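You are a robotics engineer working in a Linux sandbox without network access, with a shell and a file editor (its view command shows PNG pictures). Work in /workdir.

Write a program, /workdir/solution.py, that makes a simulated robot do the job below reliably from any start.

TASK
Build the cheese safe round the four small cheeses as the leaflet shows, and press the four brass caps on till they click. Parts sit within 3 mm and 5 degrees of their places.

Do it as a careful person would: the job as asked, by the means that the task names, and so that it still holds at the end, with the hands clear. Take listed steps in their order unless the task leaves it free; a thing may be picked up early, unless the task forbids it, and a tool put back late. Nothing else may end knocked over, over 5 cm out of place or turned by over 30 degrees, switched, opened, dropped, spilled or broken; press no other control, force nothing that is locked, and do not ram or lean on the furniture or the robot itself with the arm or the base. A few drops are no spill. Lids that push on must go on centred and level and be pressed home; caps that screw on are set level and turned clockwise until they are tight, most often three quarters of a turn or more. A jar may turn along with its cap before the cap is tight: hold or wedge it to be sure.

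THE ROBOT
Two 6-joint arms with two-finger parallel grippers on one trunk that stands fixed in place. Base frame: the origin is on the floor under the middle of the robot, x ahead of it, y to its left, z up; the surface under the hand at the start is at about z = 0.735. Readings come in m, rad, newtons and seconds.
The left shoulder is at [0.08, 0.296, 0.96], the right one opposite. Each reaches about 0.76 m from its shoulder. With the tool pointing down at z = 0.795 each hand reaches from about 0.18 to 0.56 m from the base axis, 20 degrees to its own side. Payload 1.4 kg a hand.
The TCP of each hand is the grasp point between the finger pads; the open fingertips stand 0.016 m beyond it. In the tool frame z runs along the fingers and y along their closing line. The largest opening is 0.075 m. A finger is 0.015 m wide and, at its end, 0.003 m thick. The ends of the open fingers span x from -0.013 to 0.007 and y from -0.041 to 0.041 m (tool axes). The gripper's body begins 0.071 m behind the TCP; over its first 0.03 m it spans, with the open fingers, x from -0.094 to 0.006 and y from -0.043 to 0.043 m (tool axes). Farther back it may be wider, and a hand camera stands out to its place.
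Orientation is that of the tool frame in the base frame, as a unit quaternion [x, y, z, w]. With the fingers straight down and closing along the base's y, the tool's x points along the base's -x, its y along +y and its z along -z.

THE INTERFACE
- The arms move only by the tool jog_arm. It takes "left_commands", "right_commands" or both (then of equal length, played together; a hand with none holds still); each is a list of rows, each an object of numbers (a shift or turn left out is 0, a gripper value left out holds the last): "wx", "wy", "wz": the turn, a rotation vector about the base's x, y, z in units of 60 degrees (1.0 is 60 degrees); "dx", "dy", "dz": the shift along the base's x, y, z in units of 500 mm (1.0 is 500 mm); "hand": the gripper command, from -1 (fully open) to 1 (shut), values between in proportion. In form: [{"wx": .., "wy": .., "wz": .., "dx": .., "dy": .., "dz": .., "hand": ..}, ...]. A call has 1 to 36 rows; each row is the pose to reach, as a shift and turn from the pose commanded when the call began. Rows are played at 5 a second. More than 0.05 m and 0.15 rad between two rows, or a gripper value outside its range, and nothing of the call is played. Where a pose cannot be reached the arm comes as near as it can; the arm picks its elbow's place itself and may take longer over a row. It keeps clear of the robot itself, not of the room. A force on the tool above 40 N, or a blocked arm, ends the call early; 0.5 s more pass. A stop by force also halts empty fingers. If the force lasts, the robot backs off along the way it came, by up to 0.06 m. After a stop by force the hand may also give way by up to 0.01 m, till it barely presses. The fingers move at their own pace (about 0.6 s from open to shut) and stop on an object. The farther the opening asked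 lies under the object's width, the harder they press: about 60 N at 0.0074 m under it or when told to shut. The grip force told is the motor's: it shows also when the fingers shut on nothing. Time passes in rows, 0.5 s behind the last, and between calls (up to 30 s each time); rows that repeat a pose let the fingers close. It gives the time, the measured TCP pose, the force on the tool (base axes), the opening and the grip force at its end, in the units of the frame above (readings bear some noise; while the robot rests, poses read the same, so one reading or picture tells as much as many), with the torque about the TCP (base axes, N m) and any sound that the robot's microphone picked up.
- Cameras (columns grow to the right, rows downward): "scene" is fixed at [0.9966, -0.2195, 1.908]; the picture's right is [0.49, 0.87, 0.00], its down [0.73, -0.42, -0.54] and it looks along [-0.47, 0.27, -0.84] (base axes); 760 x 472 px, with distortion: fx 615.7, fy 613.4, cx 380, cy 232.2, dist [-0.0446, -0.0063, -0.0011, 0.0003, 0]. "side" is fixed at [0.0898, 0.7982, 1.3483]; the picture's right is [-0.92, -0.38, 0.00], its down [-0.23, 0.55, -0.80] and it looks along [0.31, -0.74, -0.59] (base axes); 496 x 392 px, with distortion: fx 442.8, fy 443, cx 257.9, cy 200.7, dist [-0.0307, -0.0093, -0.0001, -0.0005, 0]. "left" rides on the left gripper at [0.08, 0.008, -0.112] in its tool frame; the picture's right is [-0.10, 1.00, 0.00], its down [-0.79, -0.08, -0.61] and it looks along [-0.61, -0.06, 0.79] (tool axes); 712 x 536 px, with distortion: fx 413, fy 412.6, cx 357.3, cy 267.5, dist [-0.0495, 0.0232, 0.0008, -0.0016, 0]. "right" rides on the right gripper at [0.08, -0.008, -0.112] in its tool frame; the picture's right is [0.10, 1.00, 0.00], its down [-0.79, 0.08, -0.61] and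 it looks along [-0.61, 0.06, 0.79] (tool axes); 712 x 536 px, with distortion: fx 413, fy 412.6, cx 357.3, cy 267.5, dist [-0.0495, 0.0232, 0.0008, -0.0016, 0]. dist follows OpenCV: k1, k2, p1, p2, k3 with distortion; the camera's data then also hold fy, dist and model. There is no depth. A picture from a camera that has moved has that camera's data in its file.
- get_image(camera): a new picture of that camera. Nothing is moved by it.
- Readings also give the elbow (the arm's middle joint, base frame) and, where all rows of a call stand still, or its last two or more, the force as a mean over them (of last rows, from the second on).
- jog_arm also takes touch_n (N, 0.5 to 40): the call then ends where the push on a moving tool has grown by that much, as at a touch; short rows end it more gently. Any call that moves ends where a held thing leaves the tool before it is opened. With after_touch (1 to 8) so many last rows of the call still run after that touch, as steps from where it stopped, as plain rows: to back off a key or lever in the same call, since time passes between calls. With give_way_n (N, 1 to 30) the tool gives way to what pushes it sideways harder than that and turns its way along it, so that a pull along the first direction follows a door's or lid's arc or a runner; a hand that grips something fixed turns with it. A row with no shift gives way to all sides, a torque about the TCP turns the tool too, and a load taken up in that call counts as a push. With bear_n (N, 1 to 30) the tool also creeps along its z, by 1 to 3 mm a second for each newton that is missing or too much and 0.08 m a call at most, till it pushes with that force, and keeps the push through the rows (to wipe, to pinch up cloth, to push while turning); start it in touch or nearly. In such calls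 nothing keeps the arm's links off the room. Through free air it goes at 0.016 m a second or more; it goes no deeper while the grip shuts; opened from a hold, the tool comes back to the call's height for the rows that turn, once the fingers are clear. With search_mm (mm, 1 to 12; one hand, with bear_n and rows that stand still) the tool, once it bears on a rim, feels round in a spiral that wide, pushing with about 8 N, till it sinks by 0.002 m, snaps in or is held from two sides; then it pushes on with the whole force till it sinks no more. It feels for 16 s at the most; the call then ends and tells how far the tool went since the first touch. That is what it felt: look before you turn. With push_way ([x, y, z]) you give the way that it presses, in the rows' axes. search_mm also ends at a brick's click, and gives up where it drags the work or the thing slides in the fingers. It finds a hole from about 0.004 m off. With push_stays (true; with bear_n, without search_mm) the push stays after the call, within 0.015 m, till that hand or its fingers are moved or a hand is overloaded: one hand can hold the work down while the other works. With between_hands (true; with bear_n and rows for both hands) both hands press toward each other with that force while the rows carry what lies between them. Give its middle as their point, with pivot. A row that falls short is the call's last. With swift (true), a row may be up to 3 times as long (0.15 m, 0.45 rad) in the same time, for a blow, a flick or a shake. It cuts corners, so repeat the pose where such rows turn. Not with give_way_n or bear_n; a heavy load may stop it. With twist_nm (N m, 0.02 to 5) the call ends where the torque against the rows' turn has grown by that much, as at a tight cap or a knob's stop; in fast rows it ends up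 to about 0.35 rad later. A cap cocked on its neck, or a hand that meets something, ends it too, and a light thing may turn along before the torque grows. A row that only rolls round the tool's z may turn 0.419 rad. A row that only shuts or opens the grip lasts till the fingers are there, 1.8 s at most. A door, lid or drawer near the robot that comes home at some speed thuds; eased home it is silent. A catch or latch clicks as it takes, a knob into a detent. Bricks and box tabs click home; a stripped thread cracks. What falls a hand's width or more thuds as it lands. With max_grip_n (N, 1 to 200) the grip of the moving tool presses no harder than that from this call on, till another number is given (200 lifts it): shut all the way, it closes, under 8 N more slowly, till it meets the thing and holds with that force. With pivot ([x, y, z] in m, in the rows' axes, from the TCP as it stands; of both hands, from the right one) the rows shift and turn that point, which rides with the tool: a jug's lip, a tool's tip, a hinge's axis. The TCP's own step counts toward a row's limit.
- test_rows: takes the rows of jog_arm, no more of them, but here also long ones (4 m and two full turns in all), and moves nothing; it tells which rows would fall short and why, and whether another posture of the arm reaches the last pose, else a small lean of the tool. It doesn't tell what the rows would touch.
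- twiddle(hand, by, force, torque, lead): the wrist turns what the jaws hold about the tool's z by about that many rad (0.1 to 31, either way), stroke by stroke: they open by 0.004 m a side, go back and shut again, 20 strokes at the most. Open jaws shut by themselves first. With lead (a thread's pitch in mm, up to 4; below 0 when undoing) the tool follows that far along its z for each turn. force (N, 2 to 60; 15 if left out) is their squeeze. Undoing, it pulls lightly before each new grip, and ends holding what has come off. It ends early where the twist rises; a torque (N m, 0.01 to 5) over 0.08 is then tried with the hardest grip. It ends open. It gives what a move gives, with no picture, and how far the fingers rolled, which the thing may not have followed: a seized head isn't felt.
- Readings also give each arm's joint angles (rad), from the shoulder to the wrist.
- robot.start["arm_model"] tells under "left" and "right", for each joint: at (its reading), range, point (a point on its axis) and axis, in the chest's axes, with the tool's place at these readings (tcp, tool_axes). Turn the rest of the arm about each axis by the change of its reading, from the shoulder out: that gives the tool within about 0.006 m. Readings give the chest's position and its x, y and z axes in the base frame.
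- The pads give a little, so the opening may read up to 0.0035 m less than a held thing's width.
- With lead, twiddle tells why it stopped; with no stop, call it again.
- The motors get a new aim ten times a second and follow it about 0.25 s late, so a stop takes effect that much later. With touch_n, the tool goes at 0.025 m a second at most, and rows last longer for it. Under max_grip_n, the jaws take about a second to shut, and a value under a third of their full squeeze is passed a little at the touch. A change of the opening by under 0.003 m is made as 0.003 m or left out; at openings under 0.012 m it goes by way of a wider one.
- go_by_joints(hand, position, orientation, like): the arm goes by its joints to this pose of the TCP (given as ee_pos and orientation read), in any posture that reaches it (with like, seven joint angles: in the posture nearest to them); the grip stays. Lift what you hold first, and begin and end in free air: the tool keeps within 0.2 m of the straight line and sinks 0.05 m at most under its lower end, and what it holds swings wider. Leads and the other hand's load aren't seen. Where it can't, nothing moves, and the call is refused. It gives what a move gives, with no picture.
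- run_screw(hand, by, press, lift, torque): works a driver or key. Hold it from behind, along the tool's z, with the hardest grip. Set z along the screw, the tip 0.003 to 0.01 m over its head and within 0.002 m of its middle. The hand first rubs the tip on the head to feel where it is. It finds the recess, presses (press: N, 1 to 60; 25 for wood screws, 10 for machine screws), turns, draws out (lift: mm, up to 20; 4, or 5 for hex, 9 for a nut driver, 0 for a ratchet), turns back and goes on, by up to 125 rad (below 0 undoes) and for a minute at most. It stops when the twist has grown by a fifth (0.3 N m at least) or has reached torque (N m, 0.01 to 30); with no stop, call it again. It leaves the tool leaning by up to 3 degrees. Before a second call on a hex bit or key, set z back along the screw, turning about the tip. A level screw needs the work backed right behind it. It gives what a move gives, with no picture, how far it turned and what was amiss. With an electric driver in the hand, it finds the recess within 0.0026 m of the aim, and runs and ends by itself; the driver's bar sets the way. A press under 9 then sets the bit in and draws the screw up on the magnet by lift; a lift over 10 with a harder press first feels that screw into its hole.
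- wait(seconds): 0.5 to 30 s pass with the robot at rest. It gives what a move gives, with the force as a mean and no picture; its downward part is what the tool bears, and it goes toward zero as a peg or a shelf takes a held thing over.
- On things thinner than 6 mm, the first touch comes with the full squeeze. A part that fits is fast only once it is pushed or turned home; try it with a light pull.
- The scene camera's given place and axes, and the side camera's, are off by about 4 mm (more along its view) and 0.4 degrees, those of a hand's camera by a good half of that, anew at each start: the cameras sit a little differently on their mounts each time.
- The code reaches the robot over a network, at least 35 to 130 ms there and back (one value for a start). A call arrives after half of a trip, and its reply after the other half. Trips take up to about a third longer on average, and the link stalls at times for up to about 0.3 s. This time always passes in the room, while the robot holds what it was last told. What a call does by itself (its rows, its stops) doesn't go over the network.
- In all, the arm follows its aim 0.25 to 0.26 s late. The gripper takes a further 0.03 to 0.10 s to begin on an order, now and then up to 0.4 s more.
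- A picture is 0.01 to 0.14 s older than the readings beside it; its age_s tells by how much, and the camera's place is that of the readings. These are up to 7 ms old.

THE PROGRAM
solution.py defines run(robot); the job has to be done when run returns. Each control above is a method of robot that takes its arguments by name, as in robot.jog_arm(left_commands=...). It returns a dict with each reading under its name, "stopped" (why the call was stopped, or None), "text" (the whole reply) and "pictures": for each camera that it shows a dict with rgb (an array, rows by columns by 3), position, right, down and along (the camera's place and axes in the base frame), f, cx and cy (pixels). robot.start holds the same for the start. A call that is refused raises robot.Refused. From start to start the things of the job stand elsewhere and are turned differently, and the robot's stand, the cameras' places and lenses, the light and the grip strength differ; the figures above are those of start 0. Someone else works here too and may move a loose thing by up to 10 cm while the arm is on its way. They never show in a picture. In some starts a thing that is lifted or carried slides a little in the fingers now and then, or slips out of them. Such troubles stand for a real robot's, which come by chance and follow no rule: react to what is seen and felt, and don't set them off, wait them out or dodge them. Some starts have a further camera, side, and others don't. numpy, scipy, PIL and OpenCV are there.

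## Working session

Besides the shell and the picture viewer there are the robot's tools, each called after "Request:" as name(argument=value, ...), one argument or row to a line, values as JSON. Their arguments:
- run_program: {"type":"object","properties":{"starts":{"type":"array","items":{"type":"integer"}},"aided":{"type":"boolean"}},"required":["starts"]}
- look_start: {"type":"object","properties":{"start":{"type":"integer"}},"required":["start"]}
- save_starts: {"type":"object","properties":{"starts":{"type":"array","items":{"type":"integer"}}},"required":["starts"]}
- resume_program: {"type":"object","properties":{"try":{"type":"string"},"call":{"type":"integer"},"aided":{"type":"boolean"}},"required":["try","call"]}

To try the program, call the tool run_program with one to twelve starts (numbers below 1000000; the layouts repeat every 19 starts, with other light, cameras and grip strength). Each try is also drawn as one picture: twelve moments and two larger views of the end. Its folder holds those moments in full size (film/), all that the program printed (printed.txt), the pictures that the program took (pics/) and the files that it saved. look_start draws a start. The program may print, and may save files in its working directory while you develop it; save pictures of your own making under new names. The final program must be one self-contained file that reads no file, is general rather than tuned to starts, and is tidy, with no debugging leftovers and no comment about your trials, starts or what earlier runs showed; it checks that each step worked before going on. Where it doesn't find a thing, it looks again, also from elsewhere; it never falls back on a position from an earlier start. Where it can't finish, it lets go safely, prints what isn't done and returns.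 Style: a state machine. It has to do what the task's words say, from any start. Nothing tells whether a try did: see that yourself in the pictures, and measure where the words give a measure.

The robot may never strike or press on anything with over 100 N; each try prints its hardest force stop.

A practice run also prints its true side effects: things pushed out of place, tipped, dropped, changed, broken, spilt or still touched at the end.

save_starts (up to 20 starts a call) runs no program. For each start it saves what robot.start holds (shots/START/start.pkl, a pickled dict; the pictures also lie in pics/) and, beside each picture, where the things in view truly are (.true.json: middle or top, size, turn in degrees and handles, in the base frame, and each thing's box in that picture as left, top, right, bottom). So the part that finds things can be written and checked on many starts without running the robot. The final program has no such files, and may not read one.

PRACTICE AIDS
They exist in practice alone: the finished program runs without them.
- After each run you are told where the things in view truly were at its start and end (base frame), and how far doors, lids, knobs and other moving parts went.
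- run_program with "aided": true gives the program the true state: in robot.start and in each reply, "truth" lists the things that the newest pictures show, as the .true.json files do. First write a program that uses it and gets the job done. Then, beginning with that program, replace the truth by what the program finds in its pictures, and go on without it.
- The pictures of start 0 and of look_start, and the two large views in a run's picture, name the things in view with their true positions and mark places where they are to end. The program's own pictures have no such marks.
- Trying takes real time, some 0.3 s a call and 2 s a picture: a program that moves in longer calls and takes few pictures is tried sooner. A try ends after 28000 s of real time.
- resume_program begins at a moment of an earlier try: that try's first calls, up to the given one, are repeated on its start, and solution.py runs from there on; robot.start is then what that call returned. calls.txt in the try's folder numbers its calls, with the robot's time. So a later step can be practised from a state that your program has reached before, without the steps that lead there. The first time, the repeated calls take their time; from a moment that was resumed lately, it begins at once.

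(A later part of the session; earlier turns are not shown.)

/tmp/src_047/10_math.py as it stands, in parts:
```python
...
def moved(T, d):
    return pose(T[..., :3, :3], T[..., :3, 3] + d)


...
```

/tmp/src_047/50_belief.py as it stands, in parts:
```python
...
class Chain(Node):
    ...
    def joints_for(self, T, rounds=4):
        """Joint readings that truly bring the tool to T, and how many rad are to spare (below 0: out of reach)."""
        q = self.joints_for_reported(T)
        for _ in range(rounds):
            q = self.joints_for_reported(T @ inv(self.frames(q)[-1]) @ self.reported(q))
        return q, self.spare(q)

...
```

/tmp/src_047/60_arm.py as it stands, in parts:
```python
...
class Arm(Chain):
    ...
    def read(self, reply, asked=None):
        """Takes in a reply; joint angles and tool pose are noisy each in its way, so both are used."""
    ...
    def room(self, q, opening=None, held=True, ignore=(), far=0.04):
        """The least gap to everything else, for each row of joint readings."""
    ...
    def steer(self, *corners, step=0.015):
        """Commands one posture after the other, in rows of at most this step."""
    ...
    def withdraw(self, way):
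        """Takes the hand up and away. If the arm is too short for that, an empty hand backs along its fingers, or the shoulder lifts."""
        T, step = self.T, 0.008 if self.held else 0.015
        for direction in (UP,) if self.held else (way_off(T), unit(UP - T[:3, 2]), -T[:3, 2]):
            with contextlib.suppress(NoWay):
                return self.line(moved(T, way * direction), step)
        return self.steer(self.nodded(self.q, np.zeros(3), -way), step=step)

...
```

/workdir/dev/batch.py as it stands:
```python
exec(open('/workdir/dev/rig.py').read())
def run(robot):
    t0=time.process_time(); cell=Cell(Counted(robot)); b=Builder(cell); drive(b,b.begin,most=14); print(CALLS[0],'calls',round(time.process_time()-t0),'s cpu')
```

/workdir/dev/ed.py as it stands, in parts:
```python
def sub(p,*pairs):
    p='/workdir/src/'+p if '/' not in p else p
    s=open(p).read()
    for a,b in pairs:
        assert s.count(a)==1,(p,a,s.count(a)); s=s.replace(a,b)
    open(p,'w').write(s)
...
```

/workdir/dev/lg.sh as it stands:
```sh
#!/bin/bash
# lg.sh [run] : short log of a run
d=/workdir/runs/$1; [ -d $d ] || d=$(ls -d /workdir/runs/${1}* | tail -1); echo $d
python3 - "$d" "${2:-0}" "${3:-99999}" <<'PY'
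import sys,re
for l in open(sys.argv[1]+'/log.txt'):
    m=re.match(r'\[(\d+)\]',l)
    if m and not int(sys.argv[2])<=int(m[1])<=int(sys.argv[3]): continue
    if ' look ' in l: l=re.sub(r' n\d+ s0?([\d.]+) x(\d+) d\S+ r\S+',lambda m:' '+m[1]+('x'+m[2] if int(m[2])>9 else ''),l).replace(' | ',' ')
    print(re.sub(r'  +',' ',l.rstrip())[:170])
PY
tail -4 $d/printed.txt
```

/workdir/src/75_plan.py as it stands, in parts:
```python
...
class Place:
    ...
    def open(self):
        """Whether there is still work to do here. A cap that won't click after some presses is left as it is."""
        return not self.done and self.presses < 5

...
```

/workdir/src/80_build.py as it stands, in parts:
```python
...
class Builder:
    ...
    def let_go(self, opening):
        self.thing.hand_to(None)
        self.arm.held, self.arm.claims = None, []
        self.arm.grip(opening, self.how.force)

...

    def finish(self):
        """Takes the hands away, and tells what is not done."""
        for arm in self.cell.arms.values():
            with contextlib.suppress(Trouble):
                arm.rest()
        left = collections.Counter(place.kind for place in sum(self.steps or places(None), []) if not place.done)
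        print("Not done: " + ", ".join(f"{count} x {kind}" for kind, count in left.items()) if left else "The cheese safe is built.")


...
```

```bash
cd /workdir && cat > /tmp/e.py <<'EOF'
exec(open('dev/ed.py').read())
sub('src/80_build.py',('''    def finish(self):
        """Takes the hands away, and tells what is not done."""
        for arm in self.cell.arms.values():
''','''    def unload(self):
        """Lowers a load for which no place was found as far as there is room below it, and lets go."""
        arm = self.arm
        with contextlib.suppress(Trouble):
            q, spare = arm.joints_for(moved(arm.T, -UP * np.arange(0, 0.4, 0.004)[:, None]))
            free = np.cumprod((arm.room(q) > -0.002) & (spare > 0))
            arm.steer(*q[:max(1, free.sum())], step=0.008)
        self.let_go(self.how.ajar)
        arm.withdraw(0.04)

    def finish(self):
        """Empties the hands, takes them away, and tells what is not done."""
        with contextlib.suppress(Trouble):
            if self.arm and self.arm.held:
                self.unload()
        for arm in self.cell.arms.values():
'''))
EOF
cat dev/ed.py; python3 /tmp/e.py; sed -i 's/most=14/most=9/' dev/batch.py; cp dev/batch.py solution.py; time python3 dev/t.py 4 2>&1 | tail -8 | cut -c1-200
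```

```text
def sub(p,*pairs):
    p='/workdir/src/'+p if '/' not in p else p
    s=open(p).read()
    for a,b in pairs:
        assert s.count(a)==1,(p,a,s.count(a)); s=s.replace(a,b)
    open(p,'w').write(s)
def block(p,a,b,new):
    p='/workdir/src/'+p if '/' not in p else p
    s=open(p).read(); i=s.index(a); j=len(s) if b is None else s.index(b,i+1); open(p,'w').write(s[:i]+new+s[j:])
[659] HEARD snap
[662] move cap right 1.7 [ 0.46 -0.16  0.74] Place tilt 5 85 [0.38 0.07 0.89] [-8.97  0.    9.78] 0.005
[712] HEARD snap
[715] move cap right 5.7 [ 0.65 -0.21  0.74] Place tilt 35 55 [0.39 0.21 0.89] [-8.67 -0.   14.16] 0.005
[759] HEARD snap
[762] == end
The cheese safe is built.
72.35557055473328 4608 [763]
real	1m12.999s
user	1m45.257s
sys	0m1.231s
```

Request:
run_program(
  starts=[114,115,118,119,120,125,127,129,130],
  aided=true,
)

```text
start 114: the program ran to its end; ended at 1202 s after 676 calls; force stops 0; side effects: none; picture: runs/049_start114/film.png
truly, at the start (base frame, m): marble base middle [0.436, 0.126, 0.749], turned -87.0 degrees; grooved post middle [0.52, 0.434, 0.815], turned -74.0 degrees; grooved post middle [0.534, 0.384, 0.815], turned -74.0 degrees; grooved post middle [0.549, 0.334, 0.815], turned -74.0 degrees; grooved post middle [0.563, 0.285, 0.815], turned -74.0 degrees; slatted rack middle [0.519, -0.046, 0.759], turned 92.0 degrees; small round cheese middle [0.248, 0.254, 0.753], turned -24.0 degrees; small round cheese middle [0.248, 0.171, 0.752], turned 14.0 degrees; small round cheese middle [0.29, 0.104, 0.756], turned 52.0 degrees; small round cheese middle [0.279, 0.021, 0.756], turned 78.0 degrees; mesh panel middle [0.283, 0.387, 0.794], turned -90.0 degrees; mesh panel middle [0.333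, 0.387, 0.794], turned -90.0 degrees; mesh panel middle [0.383, 0.387, 0.794], turned -90.0 degrees; mesh panel middle [0.433, 0.387, 0.794], turned -90.0 degrees; green roof middle [0.335, -0.116, 0.759], turned -97.0 degrees; brass acorn cap middle [0.529, -0.157, 0.744], turned 120.0 degrees
truly, at the end (base frame, m): marble base middle [0.436, 0.126, 0.749], turned -87.0 degrees; grooved post middle [0.369, 0.053, 0.821], turned -176.0 degrees; grooved post middle [0.361, 0.193, 0.821], turned -177.0 degrees; grooved post middle [0.501, 0.2, 0.821], turned -87.0 degrees; grooved post middle [0.509, 0.061, 0.821], turned 2.0 degrees; slatted rack middle [0.436, 0.126, 0.781], turned 94.0 degrees; small round cheese middle [0.464, 0.158, 0.78], turned -107.0 degrees; small round cheese middle [0.403, 0.155, 0.78], turned 152.0 degrees; small round cheese middle [0.468, 0.097, 0.78], turned -33.0 degrees; small round cheese middle [0.406, 0.094, 0.78], turned 35.0 degrees; mesh panel middle [0.439, 0.056, 0.817], turned -177.0 degrees; mesh panel middle [0.365, 0.122, 0.817], turned 93.0 degrees; mesh panel middle [0.431, 0.197, 0.817], turned -177.0 degrees; mesh panel middle [0.506, 0.131, 0.817], turned 93.0 degrees; green roof middle [0.435, 0.127, 0.898], turned -86.0 degrees; brass acorn cap middle [0.501, 0.2, 0.897], turned 90.0 degrees
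The cheese safe is built.
676 calls 105 s cpu

start 115: the program ran to its end; ended at 1445 s after 754 calls; force stops 0; side effects: none; picture: runs/049_start115/film.png
truly, at the start (base frame, m): marble base middle [0.435, 0.042, 0.749], turned -91.0 degrees; grooved post middle [0.526, 0.342, 0.815], turned -91.0 degrees; grooved post middle [0.525, 0.29, 0.815], turned -91.0 degrees; grooved post middle [0.524, 0.238, 0.815], turned -91.0 degrees; grooved post middle [0.523, 0.186, 0.815], turned -91.0 degrees; slatted rack middle [0.505, -0.149, 0.759], turned -95.0 degrees; small round cheese middle [0.283, 0.152, 0.756], turned 168.0 degrees; small round cheese middle [0.264, 0.089, 0.756], turned -21.0 degrees; small round cheese middle [0.262, 0.019, 0.756], turned 49.0 degrees; small round cheese middle [0.261, -0.051, 0.756], turned 119.0 degrees; mesh panel middle [0.299, 0.28, 0.794], turned -91.0 degrees; mesh panel middle [0.348, 0.279, 0.794], turned -91.0 degrees; mesh panel middle [0.398, 0.277, 0.794], turned -91.0 degrees; mesh panel middle [0.448, 0.276, 0.794], turned -91.0 degrees; green roof middle [0.325, -0.205, 0.759], turned -92.0 degrees; brass acorn cap middle [0.58, -0.053, 0.744], turned 95.0 degrees
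truly, at the end (base frame, m): marble base middle [0.435, 0.042, 0.749], turned -91.0 degrees; grooved post middle [0.363, -0.027, 0.821], turned 179.0 degrees; grooved post middle [0.366, 0.114, 0.821], turned -91.0 degrees; grooved post middle [0.507, 0.11, 0.821], turned 0.0 degrees; grooved post middle [0.503, -0.03, 0.821], turned -1.0 degrees; slatted rack middle [0.435, 0.042, 0.781], turned -92.0 degrees; small round cheese middle [0.466, 0.07, 0.78], turned -59.0 degrees; small round cheese middle [0.405, 0.073, 0.78], turned -3.0 degrees; small round cheese middle [0.464, 0.01, 0.78], turned 107.0 degrees; mesh panel middle [0.505, 0.04, 0.817], turned -91.0 degrees; mesh panel middle [0.364, 0.043, 0.817], turned 89.0 degrees; mesh panel middle [0.436, 0.111, 0.817], turned 178.0 degrees; mesh panel middle [0.433, -0.028, 0.817], turned -1.0 degrees; green roof middle [0.434, 0.042, 0.898], turned -92.0 degrees; brass acorn cap middle [0.366, 0.114, 0.897], turned -133.0 degrees; brass acorn cap middle [0.503, -0.03, 0.897], turned -137.0 degrees
The cheese safe is built.
754 calls 153 s cpu

start 118: the program ran to its end; ended at 1403 s after 732 calls; force stops 0; side effects: none; picture: runs/049_start118/film.png
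truly, at the start (base frame, m): marble base middle [0.457, 0.133, 0.749], turned -94.0 degrees; grooved post middle [0.528, 0.425, 0.815], turned -75.0 degrees; grooved post middle [0.541, 0.375, 0.815], turned -75.0 degrees; grooved post middle [0.554, 0.324, 0.815], turned -75.0 degrees; grooved post middle [0.567, 0.274, 0.815], turned -75.0 degrees; slatted rack middle [0.519, -0.052, 0.759], turned -82.0 degrees; small round cheese middle [0.433, 0.275, 0.748], turned -5.0 degrees; small round cheese middle [0.29, 0.185, 0.756], turned -28.0 degrees; small round cheese middle [0.269, 0.122, 0.756], turned -28.0 degrees; small round cheese middle [0.291, 0.044, 0.756], turned -49.0 degrees; mesh panel middle [0.283, 0.387, 0.794], turned -90.0 degrees; mesh panel middle [0.333, 0.387, 0.794], turned -90.0 degrees; mesh panel middle [0.383, 0.387, 0.794], turned -90.0 degrees; mesh panel middle [0.433, 0.387, 0.794], turned -90.0 degrees; green roof middle [0.326, -0.112, 0.759], turned -88.0 degrees; brass acorn cap middle [0.451, -0.205, 0.744], turned 53.0 degrees
truly, at the end (base frame, m): marble base middle [0.457, 0.133, 0.749], turned -95.0 degrees; grooved post middle [0.381, 0.068, 0.821], turned -94.0 degrees; grooved post middle [0.521, 0.058, 0.821], turned -95.0 degrees; grooved post middle [0.532, 0.197, 0.821], turned -94.0 degrees; slatted rack middle [0.457, 0.133, 0.781], turned -93.0 degrees; small round cheese middle [0.489, 0.162, 0.78], turned 138.0 degrees; small round cheese middle [0.486, 0.101, 0.78], turned -134.0 degrees; small round cheese middle [0.425, 0.106, 0.78], turned 77.0 degrees; small round cheese middle [0.429, 0.165, 0.78], turned -55.0 degrees; mesh panel middle [0.527, 0.127, 0.817], turned -94.0 degrees; mesh panel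 middle [0.451, 0.063, 0.817], turned 176.0 degrees; mesh panel middle [0.462, 0.202, 0.817], turned 175.0 degrees; mesh panel middle [0.387, 0.138, 0.817], turned 86.0 degrees; green roof middle [0.457, 0.133, 0.898], turned -5.0 degrees; brass acorn cap middle [0.392, 0.208, 0.897], turned -127.0 degrees; brass acorn cap middle [0.521, 0.058, 0.897], turned -160.0 degrees
T 483 the panel rests on a post
The cheese safe is built.
732 calls 137 s cpu

start 119: the program ran to its end; ended at 1314 s after 693 calls; force stops 0; side effects: none; picture: runs/049_start119/film.png
truly, at the start (base frame, m): marble base middle [0.496, 0.057, 0.749], turned 69.0 degrees; grooved post middle [0.575, 0.365, 0.815], turned -90.0 degrees; grooved post middle [0.575, 0.313, 0.815], turned -90.0 degrees; grooved post middle [0.575, 0.261, 0.815], turned -90.0 degrees; grooved post middle [0.575, 0.209, 0.815], turned -90.0 degrees; slatted rack middle [0.575, -0.138, 0.759], turned -90.0 degrees; small round cheese middle [0.282, 0.174, 0.753], turned -96.0 degrees; small round cheese middle [0.321, 0.087, 0.756], turned -20.0 degrees; small round cheese middle [0.321, 0.017, 0.756], turned 50.0 degrees; small round cheese middle [0.321, -0.053, 0.756], turned 120.0 degrees; mesh panel middle [0.333, 0.287, 0.794], turned -90.0 degrees; mesh panel middle [0.383, 0.287, 0.794], turned -90.0 degrees; mesh panel middle [0.433, 0.287, 0.794], turned -90.0 degrees; mesh panel middle [0.483, 0.287, 0.794], turned -90.0 degrees; green roof middle [0.402, -0.231, 0.759], turned -12.0 degrees; brass acorn cap middle [0.48, -0.094, 0.744], turned -61.0 degrees
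truly, at the end (base frame, m): marble base middle [0.496, 0.057, 0.749], turned 69.0 degrees; grooved post middle [0.536, -0.033, 0.821], turned -111.0 degrees; grooved post middle [0.586, 0.098, 0.821], turned -110.0 degrees; grooved post middle [0.405, 0.016, 0.821], turned -111.0 degrees; grooved post middle [0.455, 0.147, 0.821], turned -111.0 degrees; slatted rack middle [0.496, 0.057, 0.781], turned -20.0 degrees; small round cheese middle [0.515, 0.018, 0.78], turned -26.0 degrees; small round cheese middle [0.457, 0.039, 0.78], turned 151.0 degrees; small round cheese middle [0.534, 0.075, 0.78], turned -109.0 degrees; mesh panel middle [0.561, 0.032, 0.817], turned -111.0 degrees; mesh panel middle [0.47, -0.009, 0.817], turned -21.0 degrees; mesh panel middle [0.52, 0.122, 0.817], turned -21.0 degrees; green roof middle [0.496, 0.057, 0.898], turned -21.0 degrees; brass acorn cap middle [0.586, 0.098, 0.897], turned -140.0 degrees; brass acorn cap middle [0.405, 0.016, 0.897], turned -160.0 degrees; brass acorn cap middle [0.536, -0.033, 0.897], turned -140.0 degrees
The cheese safe is built.
693 calls 107 s cpu

start 120: the program ran to its end; ended at 1283 s after 685 calls; force stops 0; side effects: none; picture: runs/049_start120/film.png
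truly, at the start (base frame, m): marble base middle [0.486, 0.067, 0.749], turned -91.0 degrees; grooved post middle [0.549, 0.362, 0.815], turned -89.0 degrees; grooved post middle [0.551, 0.31, 0.815], turned -89.0 degrees; grooved post middle [0.552, 0.258, 0.815], turned -89.0 degrees; grooved post middle [0.553, 0.206, 0.815], turned -89.0 degrees; slatted rack middle [0.58, -0.174, 0.759], turned -89.0 degrees; small round cheese middle [0.647, 0.106, 0.748], turned -107.0 degrees; small round cheese middle [0.309, 0.123, 0.753], turned 12.0 degrees; small round cheese middle [0.421, -0.109, 0.748], turned -12.0 degrees; small round cheese middle [0.343, -0.092, 0.753], turned 47.0 degrees; mesh panel middle [0.329, 0.273, 0.794], turned -89.0 degrees; mesh panel middle [0.379, 0.274, 0.794], turned -89.0 degrees; mesh panel middle [0.429, 0.275, 0.794], turned -89.0 degrees; mesh panel middle [0.479, 0.276, 0.794], turned -89.0 degrees; green roof middle [0.379, -0.264, 0.759], turned 114.0 degrees; brass acorn cap middle [0.572, -0.295, 0.744], turned 28.0 degrees
truly, at the end (base frame, m): marble base middle [0.486, 0.067, 0.749], turned -91.0 degrees; grooved post middle [0.417, 0.137, 0.821], turned -91.0 degrees; grooved post middle [0.557, 0.136, 0.821], turned -90.0 degrees; grooved post middle [0.415, -0.003, 0.821], turned -91.0 degrees; grooved post middle [0.555, -0.004, 0.821], turned -91.0 degrees; slatted rack middle [0.486, 0.067, 0.781], turned -91.0 degrees; small round cheese middle [0.517, 0.097, 0.78], turned 28.0 degrees; small round cheese middle [0.456, 0.097, 0.78], turned 92.0 degrees; mesh panel middle [0.556, 0.066, 0.817], turned -90.0 degrees; mesh panel middle [0.416, 0.067, 0.817], turned -90.0 degrees; mesh panel middle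 [0.486, 0.137, 0.817], turned -1.0 degrees; green roof middle [0.487, 0.067, 0.898], turned 179.0 degrees; brass acorn cap middle [0.555, -0.004, 0.897], turned -81.0 degrees; brass acorn cap middle [0.557, 0.136, 0.897], turned -150.0 degrees; brass acorn cap middle [0.417, 0.137, 0.897], turned 164.0 degrees; brass acorn cap middle [0.415, -0.003, 0.897], turned -150.0 degrees
The cheese safe is built.
685 calls 119 s cpu

start 125: the program ran to its end; ended at 1426 s after 735 calls; force stops 0; side effects: none; picture: runs/049_start125/film.png
truly, at the start (base frame, m): marble base middle [0.482, 0.097, 0.749], turned -90.0 degrees; grooved post middle [0.591, 0.386, 0.815], turned -74.0 degrees; grooved post middle [0.605, 0.336, 0.815], turned -74.0 degrees; grooved post middle [0.619, 0.286, 0.815], turned -74.0 degrees; grooved post middle [0.632, 0.236, 0.815], turned -74.0 degrees; slatted rack middle [0.565, -0.095, 0.759], turned -81.0 degrees; small round cheese middle [0.339, 0.218, 0.756], turned -29.0 degrees; small round cheese middle [0.316, 0.145, 0.756], turned 153.0 degrees; small round cheese middle [0.307, 0.06, 0.756], turned 76.0 degrees; small round cheese middle [0.326, -0.009, 0.756], turned 118.0 degrees; mesh panel middle [0.333, 0.337, 0.794], turned -90.0 degrees; mesh panel middle [0.383, 0.337, 0.794], turned -90.0 degrees; mesh panel middle [0.433, 0.337, 0.794], turned -90.0 degrees; mesh panel middle [0.483, 0.337, 0.794], turned -90.0 degrees; green roof middle [0.388, -0.186, 0.759], turned -87.0 degrees; brass acorn cap middle [0.54, -0.21, 0.744], turned 87.0 degrees
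truly, at the end (base frame, m): marble base middle [0.482, 0.097, 0.749], turned -90.0 degrees; grooved post middle [0.552, 0.027, 0.821], turned -90.0 degrees; grooved post middle [0.412, 0.027, 0.821], turned -90.0 degrees; grooved post middle [0.412, 0.167, 0.821], turned -90.0 degrees; grooved post middle [0.552, 0.167, 0.821], turned -180.0 degrees; slatted rack middle [0.482, 0.097, 0.781], turned -91.0 degrees; small round cheese middle [0.453, 0.127, 0.78], turned 17.0 degrees; small round cheese middle [0.512, 0.126, 0.78], turned -29.0 degrees; small round cheese middle [0.452, 0.067, 0.78], turned -75.0 degrees; small round cheese middle [0.511, 0.066, 0.78], turned 114.0 degrees; mesh panel middle [0.552, 0.097, 0.817], turned -90.0 degrees; mesh panel middle [0.481, 0.027, 0.817], turned 180.0 degrees; mesh panel middle [0.481, 0.167, 0.817], turned -180.0 degrees; mesh panel middle [0.412, 0.098, 0.817], turned 90.0 degrees; green roof middle [0.481, 0.097, 0.897], turned -90.0 degrees; brass acorn cap middle [0.412, 0.167, 0.897], turned -121.0 degrees
The cheese safe is built.
735 calls 139 s cpu

start 127: the program ran to its end; ended at 1468 s after 817 calls; force stops 0; side effects: none; picture: runs/049_start127/film.png
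truly, at the start (base frame, m): marble base middle [0.548, 0.055, 0.749], turned -106.0 degrees; grooved post middle [0.634, 0.36, 0.815], turned -94.0 degrees; grooved post middle [0.631, 0.308, 0.815], turned -94.0 degrees; grooved post middle [0.627, 0.257, 0.815], turned -94.0 degrees; grooved post middle [0.624, 0.205, 0.815], turned -94.0 degrees; slatted rack middle [0.624, -0.151, 0.759], turned -7.0 degrees; small round cheese middle [0.38, 0.152, 0.756], turned -90.0 degrees; small round cheese middle [0.38, 0.082, 0.756], turned -20.0 degrees; small round cheese middle [0.38, 0.012, 0.756], turned 50.0 degrees; small round cheese middle [0.342, -0.07, 0.753], turned -135.0 degrees; mesh panel middle [0.372, 0.27, 0.794], turned -88.0 degrees; mesh panel middle [0.422, 0.272, 0.794], turned -88.0 degrees; mesh panel middle [0.472, 0.274, 0.794], turned -88.0 degrees; mesh panel middle [0.522, 0.276, 0.794], turned -88.0 degrees; green roof middle [0.445, -0.203, 0.759], turned -90.0 degrees; brass acorn cap middle [0.732, -0.327, 0.744], turned 89.0 degrees
truly, at the end (base frame, m): marble base middle [0.548, 0.055, 0.749], turned -106.0 degrees; grooved post middle [0.595, -0.032, 0.821], turned -106.0 degrees; grooved post middle [0.635, 0.102, 0.821], turned -106.0 degrees; grooved post middle [0.5, 0.142, 0.821], turned -106.0 degrees; grooved post middle [0.461, 0.007, 0.821], turned -106.0 degrees; slatted rack middle [0.549, 0.055, 0.781], turned -17.0 degrees; small round cheese middle [0.512, 0.034, 0.78], turned -104.0 degrees; small round cheese middle [0.569, 0.018, 0.78], turned 63.0 degrees; small round cheese middle [0.529, 0.092, 0.78], turned 88.0 degrees; mesh panel middle [0.615, 0.035, 0.817], turned -106.0 degrees; mesh panel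 middle [0.48, 0.075, 0.817], turned -106.0 degrees; mesh panel middle [0.528, -0.013, 0.817], turned -16.0 degrees; mesh panel middle [0.567, 0.122, 0.817], turned -16.0 degrees; green roof middle [0.548, 0.055, 0.897], turned -106.0 degrees; brass acorn cap middle [0.461, 0.007, 0.897], turned -149.0 degrees; brass acorn cap middle [0.635, 0.102, 0.897], turned 105.0 degrees
The cheese safe is built.
817 calls 131 s cpu

start 129: the program ran to its end; ended at 1508 s after 827 calls; force stops 0; side effects: none; picture: runs/049_start129/film.png
truly, at the start (base frame, m): marble base middle [0.524, 0.069, 0.749], turned -90.0 degrees; grooved post middle [0.627, 0.361, 0.815], turned -96.0 degrees; grooved post middle [0.621, 0.309, 0.815], turned -96.0 degrees; grooved post middle [0.616, 0.257, 0.815], turned -96.0 degrees; grooved post middle [0.61, 0.206, 0.815], turned -96.0 degrees; slatted rack middle [0.662, -0.16, 0.759], turned 99.0 degrees; small round cheese middle [0.364, 0.129, 0.756], turned -87.0 degrees; small round cheese middle [0.67, 0.037, 0.748], turned -121.0 degrees; small round cheese middle [0.334, -0.004, 0.753], turned 156.0 degrees; small round cheese middle [0.467, -0.093, 0.748], turned -153.0 degrees; mesh panel middle [0.385, 0.281, 0.794], turned -94.0 degrees; mesh panel middle [0.435, 0.277, 0.794], turned -94.0 degrees; mesh panel middle [0.485, 0.273, 0.794], turned -94.0 degrees; mesh panel middle [0.535, 0.27, 0.794], turned -94.0 degrees; green roof middle [0.418, -0.229, 0.759], turned -90.0 degrees; brass acorn cap middle [0.553, -0.271, 0.744], turned 18.0 degrees
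truly, at the end (base frame, m): marble base middle [0.524, 0.069, 0.749], turned -90.0 degrees; grooved post middle [0.593, 0.139, 0.821], turned -180.0 degrees; grooved post middle [0.453, 0.138, 0.821], turned -90.0 degrees; grooved post middle [0.454, -0.002, 0.821], turned -90.0 degrees; grooved post middle [0.594, -0.001, 0.821], turned -90.0 degrees; slatted rack middle [0.523, 0.068, 0.781], turned 90.0 degrees; small round cheese middle [0.554, 0.039, 0.78], turned -81.0 degrees; small round cheese middle [0.494, 0.04, 0.78], turned -120.0 degrees; small round cheese middle [0.554, 0.099, 0.78], turned -110.0 degrees; small round cheese middle [0.494, 0.097, 0.78], turned -122.0 degrees; mesh panel middle [0.594, 0.069, 0.817], turned -90.0 degrees; mesh panel middle [0.454, 0.068, 0.817], turned -90.0 degrees; mesh panel middle [0.524, -0.002, 0.817], turned 0.0 degrees; mesh panel middle [0.523, 0.139, 0.817], turned -180.0 degrees; green roof middle [0.524, 0.069, 0.897], turned -90.0 degrees; brass acorn cap middle [0.454, -0.002, 0.897], turned -161.0 degrees
T 355 the panel rests on a post
T 390 the panel sits askew
T 440 the panel sits askew
The cheese safe is built.
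827 calls 129 s cpu

start 130: the program ran to its end; ended at 1251 s after 672 calls; force stops 0; side effects: none; picture: runs/049_start130/film.png
truly, at the start (base frame, m): marble base middle [0.516, -0.07, 0.749], turned 160.0 degrees; grooved post middle [0.595, 0.259, 0.815], turned -80.0 degrees; grooved post middle [0.604, 0.207, 0.815], turned -80.0 degrees; grooved post middle [0.613, 0.156, 0.815], turned -80.0 degrees; grooved post middle [0.621, 0.105, 0.815], turned -80.0 degrees; slatted rack middle [0.766, -0.311, 0.759], turned -81.0 degrees; small round cheese middle [0.333, 0.112, 0.756], turned 91.0 degrees; small round cheese middle [0.35, 0.029, 0.756], turned -24.0 degrees; small round cheese middle [0.442, -0.226, 0.748], turned 105.0 degrees; small round cheese middle [0.309, -0.075, 0.753], turned -61.0 degrees; mesh panel middle [0.353, 0.241, 0.794], turned -90.0 degrees; mesh panel middle [0.403, 0.241, 0.794], turned -90.0 degrees; mesh panel middle [0.453, 0.241, 0.794], turned -90.0 degrees; mesh panel middle [0.503, 0.24, 0.794], turned -90.0 degrees; green roof middle [0.381, -0.356, 0.759], turned 180.0 degrees; brass acorn cap middle [0.59, -0.246, 0.744], turned -174.0 degrees
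truly, at the end (base frame, m): marble base middle [0.516, -0.07, 0.749], turned 160.0 degrees; grooved post middle [0.426, -0.112, 0.821], turned -111.0 degrees; grooved post middle [0.606, -0.028, 0.821], turned -111.0 degrees; grooved post middle [0.557, -0.16, 0.821], turned -110.0 degrees; slatted rack middle [0.517, -0.069, 0.781], turned -110.0 degrees; small round cheese middle [0.479, -0.087, 0.78], turned 134.0 degrees; small round cheese middle [0.556, -0.051, 0.78], turned -57.0 degrees; small round cheese middle [0.499, -0.031, 0.78], turned -55.0 degrees; small round cheese middle [0.534, -0.109, 0.78], turned 176.0 degrees; mesh panel middle [0.581, -0.094, 0.817], turned -110.0 degrees; mesh panel middle [0.492, -0.136, 0.817], turned 160.0 degrees; mesh panel middle [0.539, -0.004, 0.817], turned -20.0 degrees; mesh panel middle [0.45, -0.046, 0.817], turned -110.0 degrees; green roof middle [0.517, -0.07, 0.897], turned -110.0 degrees; brass acorn cap middle [0.426, -0.112, 0.897], turned 131.0 degrees; brass acorn cap middle [0.474, 0.02, 0.897], turned 138.0 degrees
T 534 stopped in row 9 (right hand): the held thing left the tool;
The cheese safe is built.
672 calls 103 s cpu
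```

```bash
cd /workdir && ls runs/049_start114/film | head -20; for r in runs/049_*; do echo $r $(grep -c "HEARD" $r/log.txt) $(grep "HEARD" $r/log.txt | awk '{$1="";$2="";print}' | sort | uniq -c | tr '\n' ' '); done; python3 -c "
from PIL import Image; print(Image.open('runs/049_start114/film.png').size)"
```

```text
00_0s.png
01_37s.png
02_76s.png
03_139s.png
04_199s.png
05_285s.png
06_396s.png
07_551s.png
08_728s.png
09_903s.png
10_1056s.png
11_1202s.png
runs/049_start114 4 4 snap
runs/049_start115 4 4 snap
runs/049_start118 4 4 snap
runs/049_start119 4 4 snap
runs/049_start120 4 4 snap
runs/049_start125 4 4 snap
runs/049_start127 4 4 snap
runs/049_start129 4 4 snap
runs/049_start130 4 4 snap
(1280, 1000)
```

View /workdir/runs/049_start130/film.png

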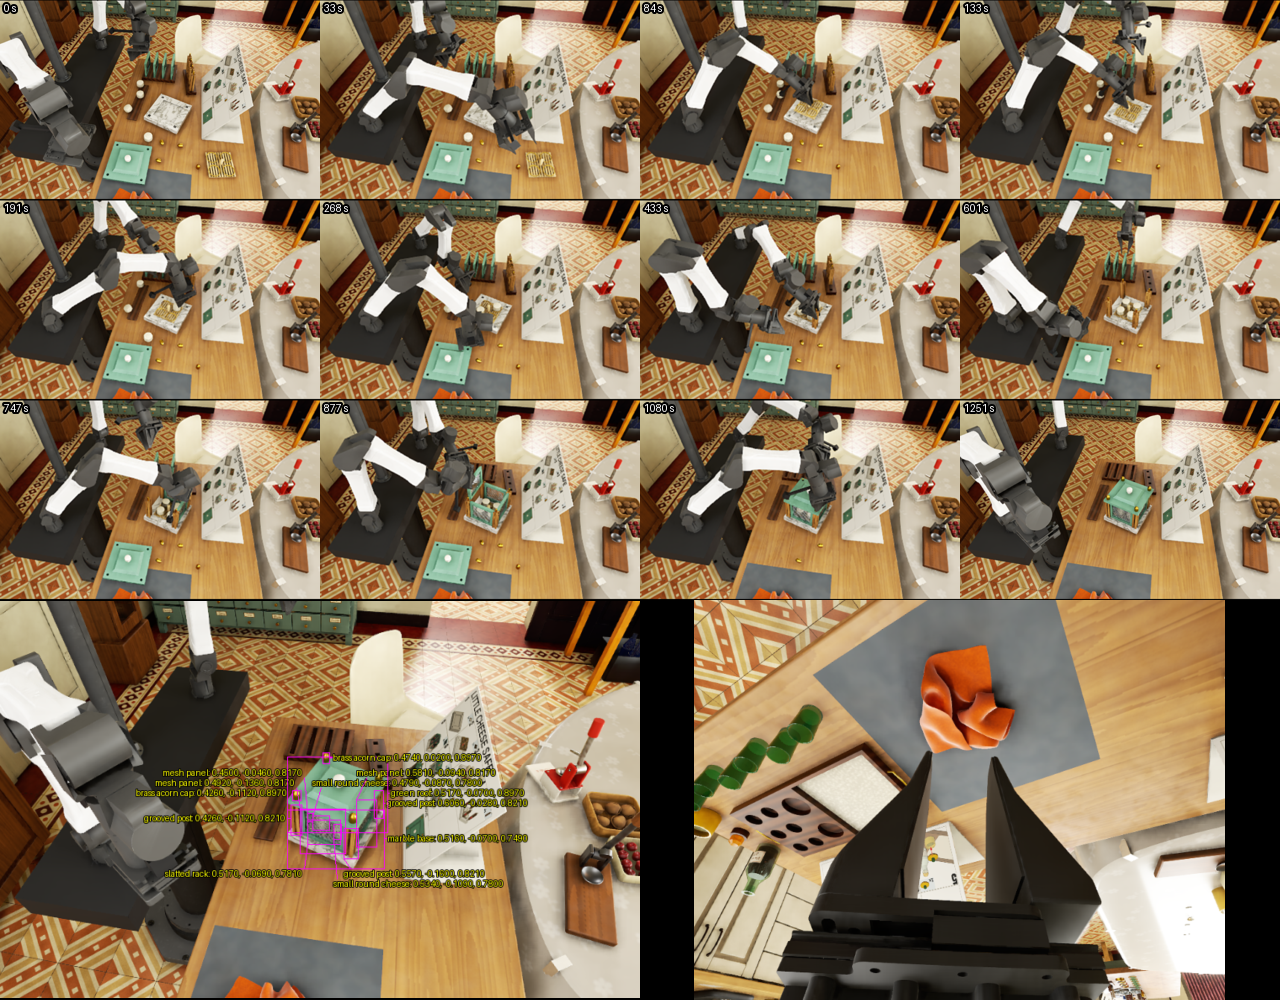

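```bash
cd /workdir && dev/lg.sh 049_start130 520 560 | grep -v "look" | cut -c1-150 | head -50
```

```text
/workdir/runs/049_start130
[520] offset [-1. 0.65 4.77 0. -0.5 0.15]
[520] == release
[522] == inspect
[523] offset [-0.26 -0.3 2.24 0.02 -0.36 -0.13]
[524] offset [-0.3 -0.01 2.39 -0.08 -0.41 -0.06]
[524] == choose
[524] == clinch
[524] clinch right 2.9033870151575663 40.00000000000001
[531] grasp miss [ 1.32 -0.71 2.06] opening 14.6 52.6
[532] clinch 10 [-0.84 -0.45 -4.15] [ 2.82 1.7 10.02]
[533] HEARD snap
[533] clinch 16 [-2.56 -0.79 -8.4 ] [-0.22 0.09 13.91]
[534] TROUBLE stopped in row 9 (right hand): the held thing left the tool; the commanded pose is now the measured one
[534] == recover
[537] == choose
[537] == clinch
[537] == choose
[537] move cap right 2.1 [ 0.5 -0.23 0.74] Place tilt 14 75 [ 0.56 -0.16 0.88] [-8.69 0. 11.33] 0.005
[537] == reach
[540] again cap [ 0.51 -0.24 0.74]
[540] found cap [ 0.51 -0.25 0.74] 1.17
[540] reach True True 5.7 0.9
[540] == grasp
[544] grasp miss [-0.06 -1.24 0.17] opening 16.8 52.6
[546] in hand [ 0.19 0.03 0.72 0.04 -0.14 0.04]
[546] == reconsider
[546] reconsider Place [ 0.56 -0.16 0.88] 20 0.005
[546] == carry
[548] offset [ 0.93 -0.65 41.38 0.27 0.11 -0.25]
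[552] offset [-1.5 -1.22 26.64 0.26 0.57 -0.55]
[553] offset [-1.41 -0.73 26.98 0.29 0.5 -0.53]
[553] doubt 0.45816607045841995
[555] offset [-1.63 -0.68 26.9 0.28 0.6 -0.5 ]
[556] offset [-1.58 -0.67 26.91 0.23 0.63 -0.58]
[556] doubt 0.3265840882587458
[556] == lower
[559] offset [ 1.02 0.75 14.64 0.32 -0.5 -0.17]
[560] offset [ 1.04 0.8 14.44 0.31 -0.49 -0.12]
[560] miss [ 0.62 0.72 -0.01] 3.4
T 534 stopped in row 9 (right hand): the held thing left the tool;
The cheese safe is built.
672 calls 103 s cpu
```

```bash
cd /workdir && dev/lg.sh 049_start129 325 480 | grep -v "look\|doubt" | cut -c1-130 | head -130
```

```text
/workdir/runs/049_start129
[325] offset [-0.78 -1.29 18.7 -0.47 -0.06 0.14] ERR -0.8 -0.8 -0.8 yaw -0.9 tilt 0.5/1.0
[326] offset [-1.86 -1.09 19.75 -0.66 0.18 -0.21] ERR -1.7 -0.5 0.2 yaw -1.2 tilt 0.7/1.0
[326] == release
[328] == inspect
[329] offset [-0.39 -0.47 -1.28 0.19 0.23 -0.53] ERR -1.2 -1.6 -0.8 yaw -1.5 tilt 0.3/0.0
[330] offset [-0.39 -0.47 -1.28 0.19 0.23 -0.53] ERR -1.2 -1.6 -0.8 yaw -1.5 tilt 0.3/0.0
[330] == choose
[330] move panel left 1.7 [0.49 0.27 0.74] Place tilt 40 40 [ 0.53 -0. 0.76] [ 0. 0. 107.] 0.0
[330] == reach
[333] reach True True 0.1 0.0
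[333] == grasp
[337] grasp miss [-1.19 0.45 -0.18] opening 11.1 57.3
[339] in hand [-0.54 0.11 0.76 -0.06 0.17 0.19]
[339] == reconsider
[339] reconsider Place [ 0.53 -0. 0.76] 1 0.0
[339] == carry
[342] offset [ -3.06 -1.87 150.16 0.5 1.01 0.49] ERR -3.1 -0.3 -0.3 yaw -0.5 tilt 1.1/1.0
[345] offset [ -0.95 -1.13 148.88 0.18 0.4 0.17] ERR -0.6 -1.3 0.4 yaw -0.8 tilt 0.4/1.0
[346] offset [ -0.92 -1.09 148.93 0.18 0.39 0.17] ERR -0.6 -1.3 0.4 yaw -0.8 tilt 0.4/1.0
[346] == slot_in
[352] offset [ -2.49 1.58 122.09 0.51 5.66 -0.09] ERR -0.1 -0.9 0.3 yaw -0.1 tilt 5.7/6.0
[353] offset [ -2.5 1.39 121.91 0.56 5.61 -0.02] ERR -0.2 -1.1 0.1 yaw 0.0 tilt 5.6/6.0
[353] miss [-0.35 0.75 -0.02] 5.7
[354] nod [-2.88 2.63 -0.3 ] [-0.59 0.88 0.87]
[355] jiggle 109.41733423070536 [-2.24 1.64 0.7 ]
[355] TROUBLE the panel rests on a post
[355] == recover
[356] == reconsider
[356] reconsider Place [ 0.53 -0. 0.76] 1 0.0
[356] == carry
[358] offset [ -3.98 2.5 148.58 0.45 1.68 0.06] ERR -2.4 -0.9 0.1 yaw 0.1 tilt 1.7/1.0
[361] offset [ 0. 0.35 147.6 -0.06 0.34 0.24] ERR -0.7 -1.6 0.1 yaw 0.2 tilt 0.3/0.0
[362] offset [ 0.07 0.67 147.68 -0.2 0.39 0.35] ERR -0.6 -1.1 0.2 yaw 0.3 tilt 0.4/0.0
[362] == slot_in
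[368] offset [ -2.73 1.18 121.79 0.43 5.52 -0.08] ERR -0.5 -1.2 0.0 yaw -0.1 tilt 5.5/5.0
[369] offset [ -2.71 1.13 121.71 0.46 5.5 -0.03] ERR -0.5 -1.3 -0.0 yaw -0.0 tilt 5.5/5.0
[369] miss [-0.56 0.48 -0.02] 5.6
[370] nod [ 0.16 1.14 -5.51] [ 0.33 -0.43 0.49]
[373] offset [ 0.36 -0.25 108.41 0.21 5.36 0.06] ERR -0.5 -1.4 -0.3 yaw 0.1 tilt 5.4/5.0
[374] offset [ 0.4 -0.2 108.48 0.17 5.38 0.03] ERR -0.5 -1.4 -0.3 yaw 0.0 tilt 5.4/5.0
[374] miss [-0.53 -0.67 -0.01] 4.4
[375] nod [-1.25 -0.05 -0.86] [-0.28 0.3 0.41]
[376] jiggle 95.91314404904182 [-1.67 0.59 -0.65]
[377] level [-0.85 -0.28 91.82 0.1 0.42 0.1 ] [-3.72 2.12 -1.34]
[378] == press_home
[379] press [ 2.55 -1.35 10.12 -0.27 0.24 -0.22] [-3.42 1.71 6.04]
[381] offset [ 1.37 -1.19 11.49 -0.53 0.02 -0.51] ERR -0.6 -2.7 -1.0 yaw -0.5 tilt 0.5/0.0
[382] offset [ 1.26 -1.17 11.52 -0.55 0.15 -0.63] ERR -0.6 -2.7 -1.0 yaw -0.6 tilt 0.6/0.0
[382] == release
[384] == inspect
[385] offset [-1.67 -7.63 4.85 1.99 -0.7 0.18] ERR -4.3 -11.5 -7.7 yaw 0.2 tilt 2.1/0.0
[386] offset [ 0.75 -1.75 11.29 -0.5 0.27 -0.92] ERR -1.0 -3.3 -1.2 yaw -0.9 tilt 0.6/0.0
[388] offset [ 1.07 -1.24 11.46 -0.19 0.02 -0.8 ] ERR -0.9 -3.1 -1.0 yaw -0.8 tilt 0.2/0.0
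[390] offset [ 1.31 -0.69 11.85 -0.16 0.06 -0.93] ERR -0.6 -2.5 -0.6 yaw -0.9 tilt 0.2/0.0
[390] TROUBLE the panel sits askew
[390] == recover
[391] == choose
[391] move panel left 1.8 [ 0.53 -0. 0.77] Place tilt 40 40 [ 0.53 -0. 0.76] [ 0. 0. 107.] 0.0
[391] == reach
[394] reach True True 0.1 0.0
[394] == grasp
[400] grasp miss [-1.82 -0.97 -2.02] opening 11.1 57.6
[402] in hand [-2.01 0.04 0.23 -0.2 -0.23 -0.13]
[402] == reconsider
[402] reconsider Place [ 0.53 -0. 0.76] 1 0.0
[402] == carry
[404] offset [ 0.9 1.24 146.75 0.33 0.78 -0.47] ERR -1.4 -1.1 0.2 yaw -0.5 tilt 0.8/1.0
[407] offset [ 1.66 -0.09 148.69 -0.01 0.46 -0.1 ] ERR 0.1 -2.1 0.2 yaw -0.1 tilt 0.5/0.0
[408] offset [ 1.73 0.21 148.79 -0.08 0.47 0.05] ERR 0.2 -1.7 0.3 yaw 0.1 tilt 0.5/0.0
[408] == slot_in
[414] offset [ -3.38 0.23 121.97 0.46 5.66 0.04] ERR -1.0 -2.2 0.2 yaw 0.1 tilt 5.7/6.0
[415] offset [ -3.32 0.4 121.96 0.48 5.66 0.07] ERR -0.9 -2.0 0.2 yaw 0.1 tilt 5.7/6.0
[415] miss [-1.18 -0.14 -0.02] 5.7
[418] offset [ -1.58 0.36 120.21 0.29 5.32 0.02] ERR -0.5 -1.9 0.5 yaw 0.0 tilt 5.3/5.0
[419] offset [ -1.54 0.4 120.16 0.29 5.32 0.02] ERR -0.5 -1.9 0.4 yaw 0.0 tilt 5.3/5.0
[419] miss [ 0.45 -0.06 -0.01] 4.3
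[420] nod [ 0.8 -0.62 -5.85] [-0.31 -0.14 -0.17]
[423] offset [ 1.12 -0.01 108.28 0.28 5.2 -0.03] ERR 0.1 -2.3 -0.4 yaw -0.0 tilt 5.2/5.0
[424] offset [ 1.04 -0.11 108.45 0.25 5.22 -0.06] ERR -1.0 -2.3 -0.3 yaw -0.1 tilt 5.2/5.0
[424] miss [ 0.08 -0.46 -0.01] 4.2
[425] nod [ 0.05 -0.54 -0.38] [-0.32 0.35 0.01]
[426] jiggle 95.76462902176976 [ 0.76 -1. 0.02]
[427] level [-0.26 -1.01 92.31 -0.02 0.26 0.08] [-2.09 1.88 -1.77]
[428] == press_home
[429] press [ 2.53 -2.19 10.46 -0.46 0.19 -0.11] [-2.52 1.38 5.76]
[431] offset [ 1.23 -0.61 11.73 -0.41 0.04 -0.52] ERR -1.7 -2.2 -0.8 yaw -0.5 tilt 0.4/0.0
[432] offset [ 1.33 -0.41 11.96 -0.45 0.02 -0.57] ERR -1.6 -2.0 -0.5 yaw -0.6 tilt 0.5/0.0
[432] == release
[434] == inspect
[435] offset [-1.79 -7.36 4.6 2.55 -0.91 0.22] ERR -5.6 -11.8 -8.0 yaw 0.2 tilt 2.7/0.0
[436] offset [-3.98 1.29 9.01 0.37 0.75 -1.24] ERR -6.3 -1.1 -3.5 yaw -1.2 tilt 0.8/0.0
[438] offset [ 2.2 2.13 12.33 0.18 -0.15 -1.21] ERR -0.9 -0.0 -0.2 yaw -1.2 tilt 0.2/0.0
[440] offset [ 2.17 2.32 12.52 0.17 -0.05 -1.21] ERR -0.9 0.2 0.0 yaw -1.2 tilt 0.2/0.0
[440] TROUBLE the panel sits askew
[440] == recover
[441] == choose
[441] move panel left 1.6 [ 0.53 -0. 0.77] Place tilt 40 40 [ 0.53 -0. 0.76] [ 0. 0. 107.] 0.0
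[441] == reach
[444] reach True True 0.1 0.0
[444] == grasp
[448] grasp miss [-1.02 0.13 0.97] opening 10.9 56.7
[450] in hand [-0.13 0.2 1.92 -0.02 -0.71 -0.39]
[450] == reconsider
[450] reconsider Place [ 0.53 -0. 0.76] 1 0.0
[450] == carry
[452] offset [ 0.26 0.38 141.83 0.03 0.1 -0.16] ERR -2.6 -0.7 -0.7 yaw -0.2 tilt 0.1/0.0
[455] offset [ 3.18 -0.87 141.85 -0.21 -0.35 -0.35] ERR -0.2 -1.7 0.3 yaw -0.4 tilt 0.4/0.0
[456] offset [ 3.53 -0.51 142.07 -0.26 -0.35 -0.28] ERR 0.2 -1.3 0.6 yaw -0.3 tilt 0.4/0.0
[456] == slot_in
[459] offset [ -2.84 -0.12 118.78 0.34 5.47 0.33] ERR 0.4 -1.4 0.0 yaw -0.7 tilt 5.5/5.0
[460] offset [ -2.82 -0.09 118.74 0.32 5.48 0.32] ERR 0.4 -1.4 -0.0 yaw -0.7 tilt 5.5/5.0
[460] miss [-1.06 -0.03 -0.01] 2.7
[461] nod [-0.21 -0.62 -3.51] [-2.92 3.17 -1.55]
[462] jiggle 99.98477252879205 [ 0.5 0. -0.67]
[466] offset [ 0.28 0.82 109.96 0.45 5.47 0.04] ERR -0.5 -1.6 0.2 yaw 0.1 tilt 5.5/5.0
[467] offset [ 0.4 0.97 109.91 0.44 5.47 0.03] ERR -0.4 -1.5 0.2 yaw 0.1 tilt 5.5/5.0
[467] miss [-0.36 0.34 -0.01] 6.0
[468] nod [ 0.05 -0.35 -3.74] [-2.31 2.32 -1.24]
[469] jiggle 97.49522112466236 [-1.03 1.13 -0.91]
[470] level [-0.93 -1.76 88.24 -0.1 0.26 0.28] [-0.01 -0.19 -0.62]
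[471] == press_home
[472] press [ 2.56 -0.96 -1.68 -0.38 -0.15 -0.19] [ 0.74 -0.8 4.01]
[474] offset [-1.49 0.39 0.31 -0.18 0.52 -0.23] ERR -1.0 -0.4 -0.2 yaw -0.2 tilt 0.6/0.0
[475] offset [-1.59 0.33 0.23 -0.16 0.54 -0.24] ERR -1.1 -0.5 -0.3 yaw -0.2 tilt 0.6/0.0
[475] == release
[477] == inspect
[478] offset [-0.92 0.19 -0.05 -0.33 0.28 -0.25] ERR -0.7 -0.5 0.5 yaw -0.2 tilt 0.4/0.0
[479] offset [-1.07 0.05 -0.3 -0.29 0.28 -0.4 ] ERR -0.8 -0.7 0.2 yaw -0.4 tilt 0.4/0.0
[479] == choose
```

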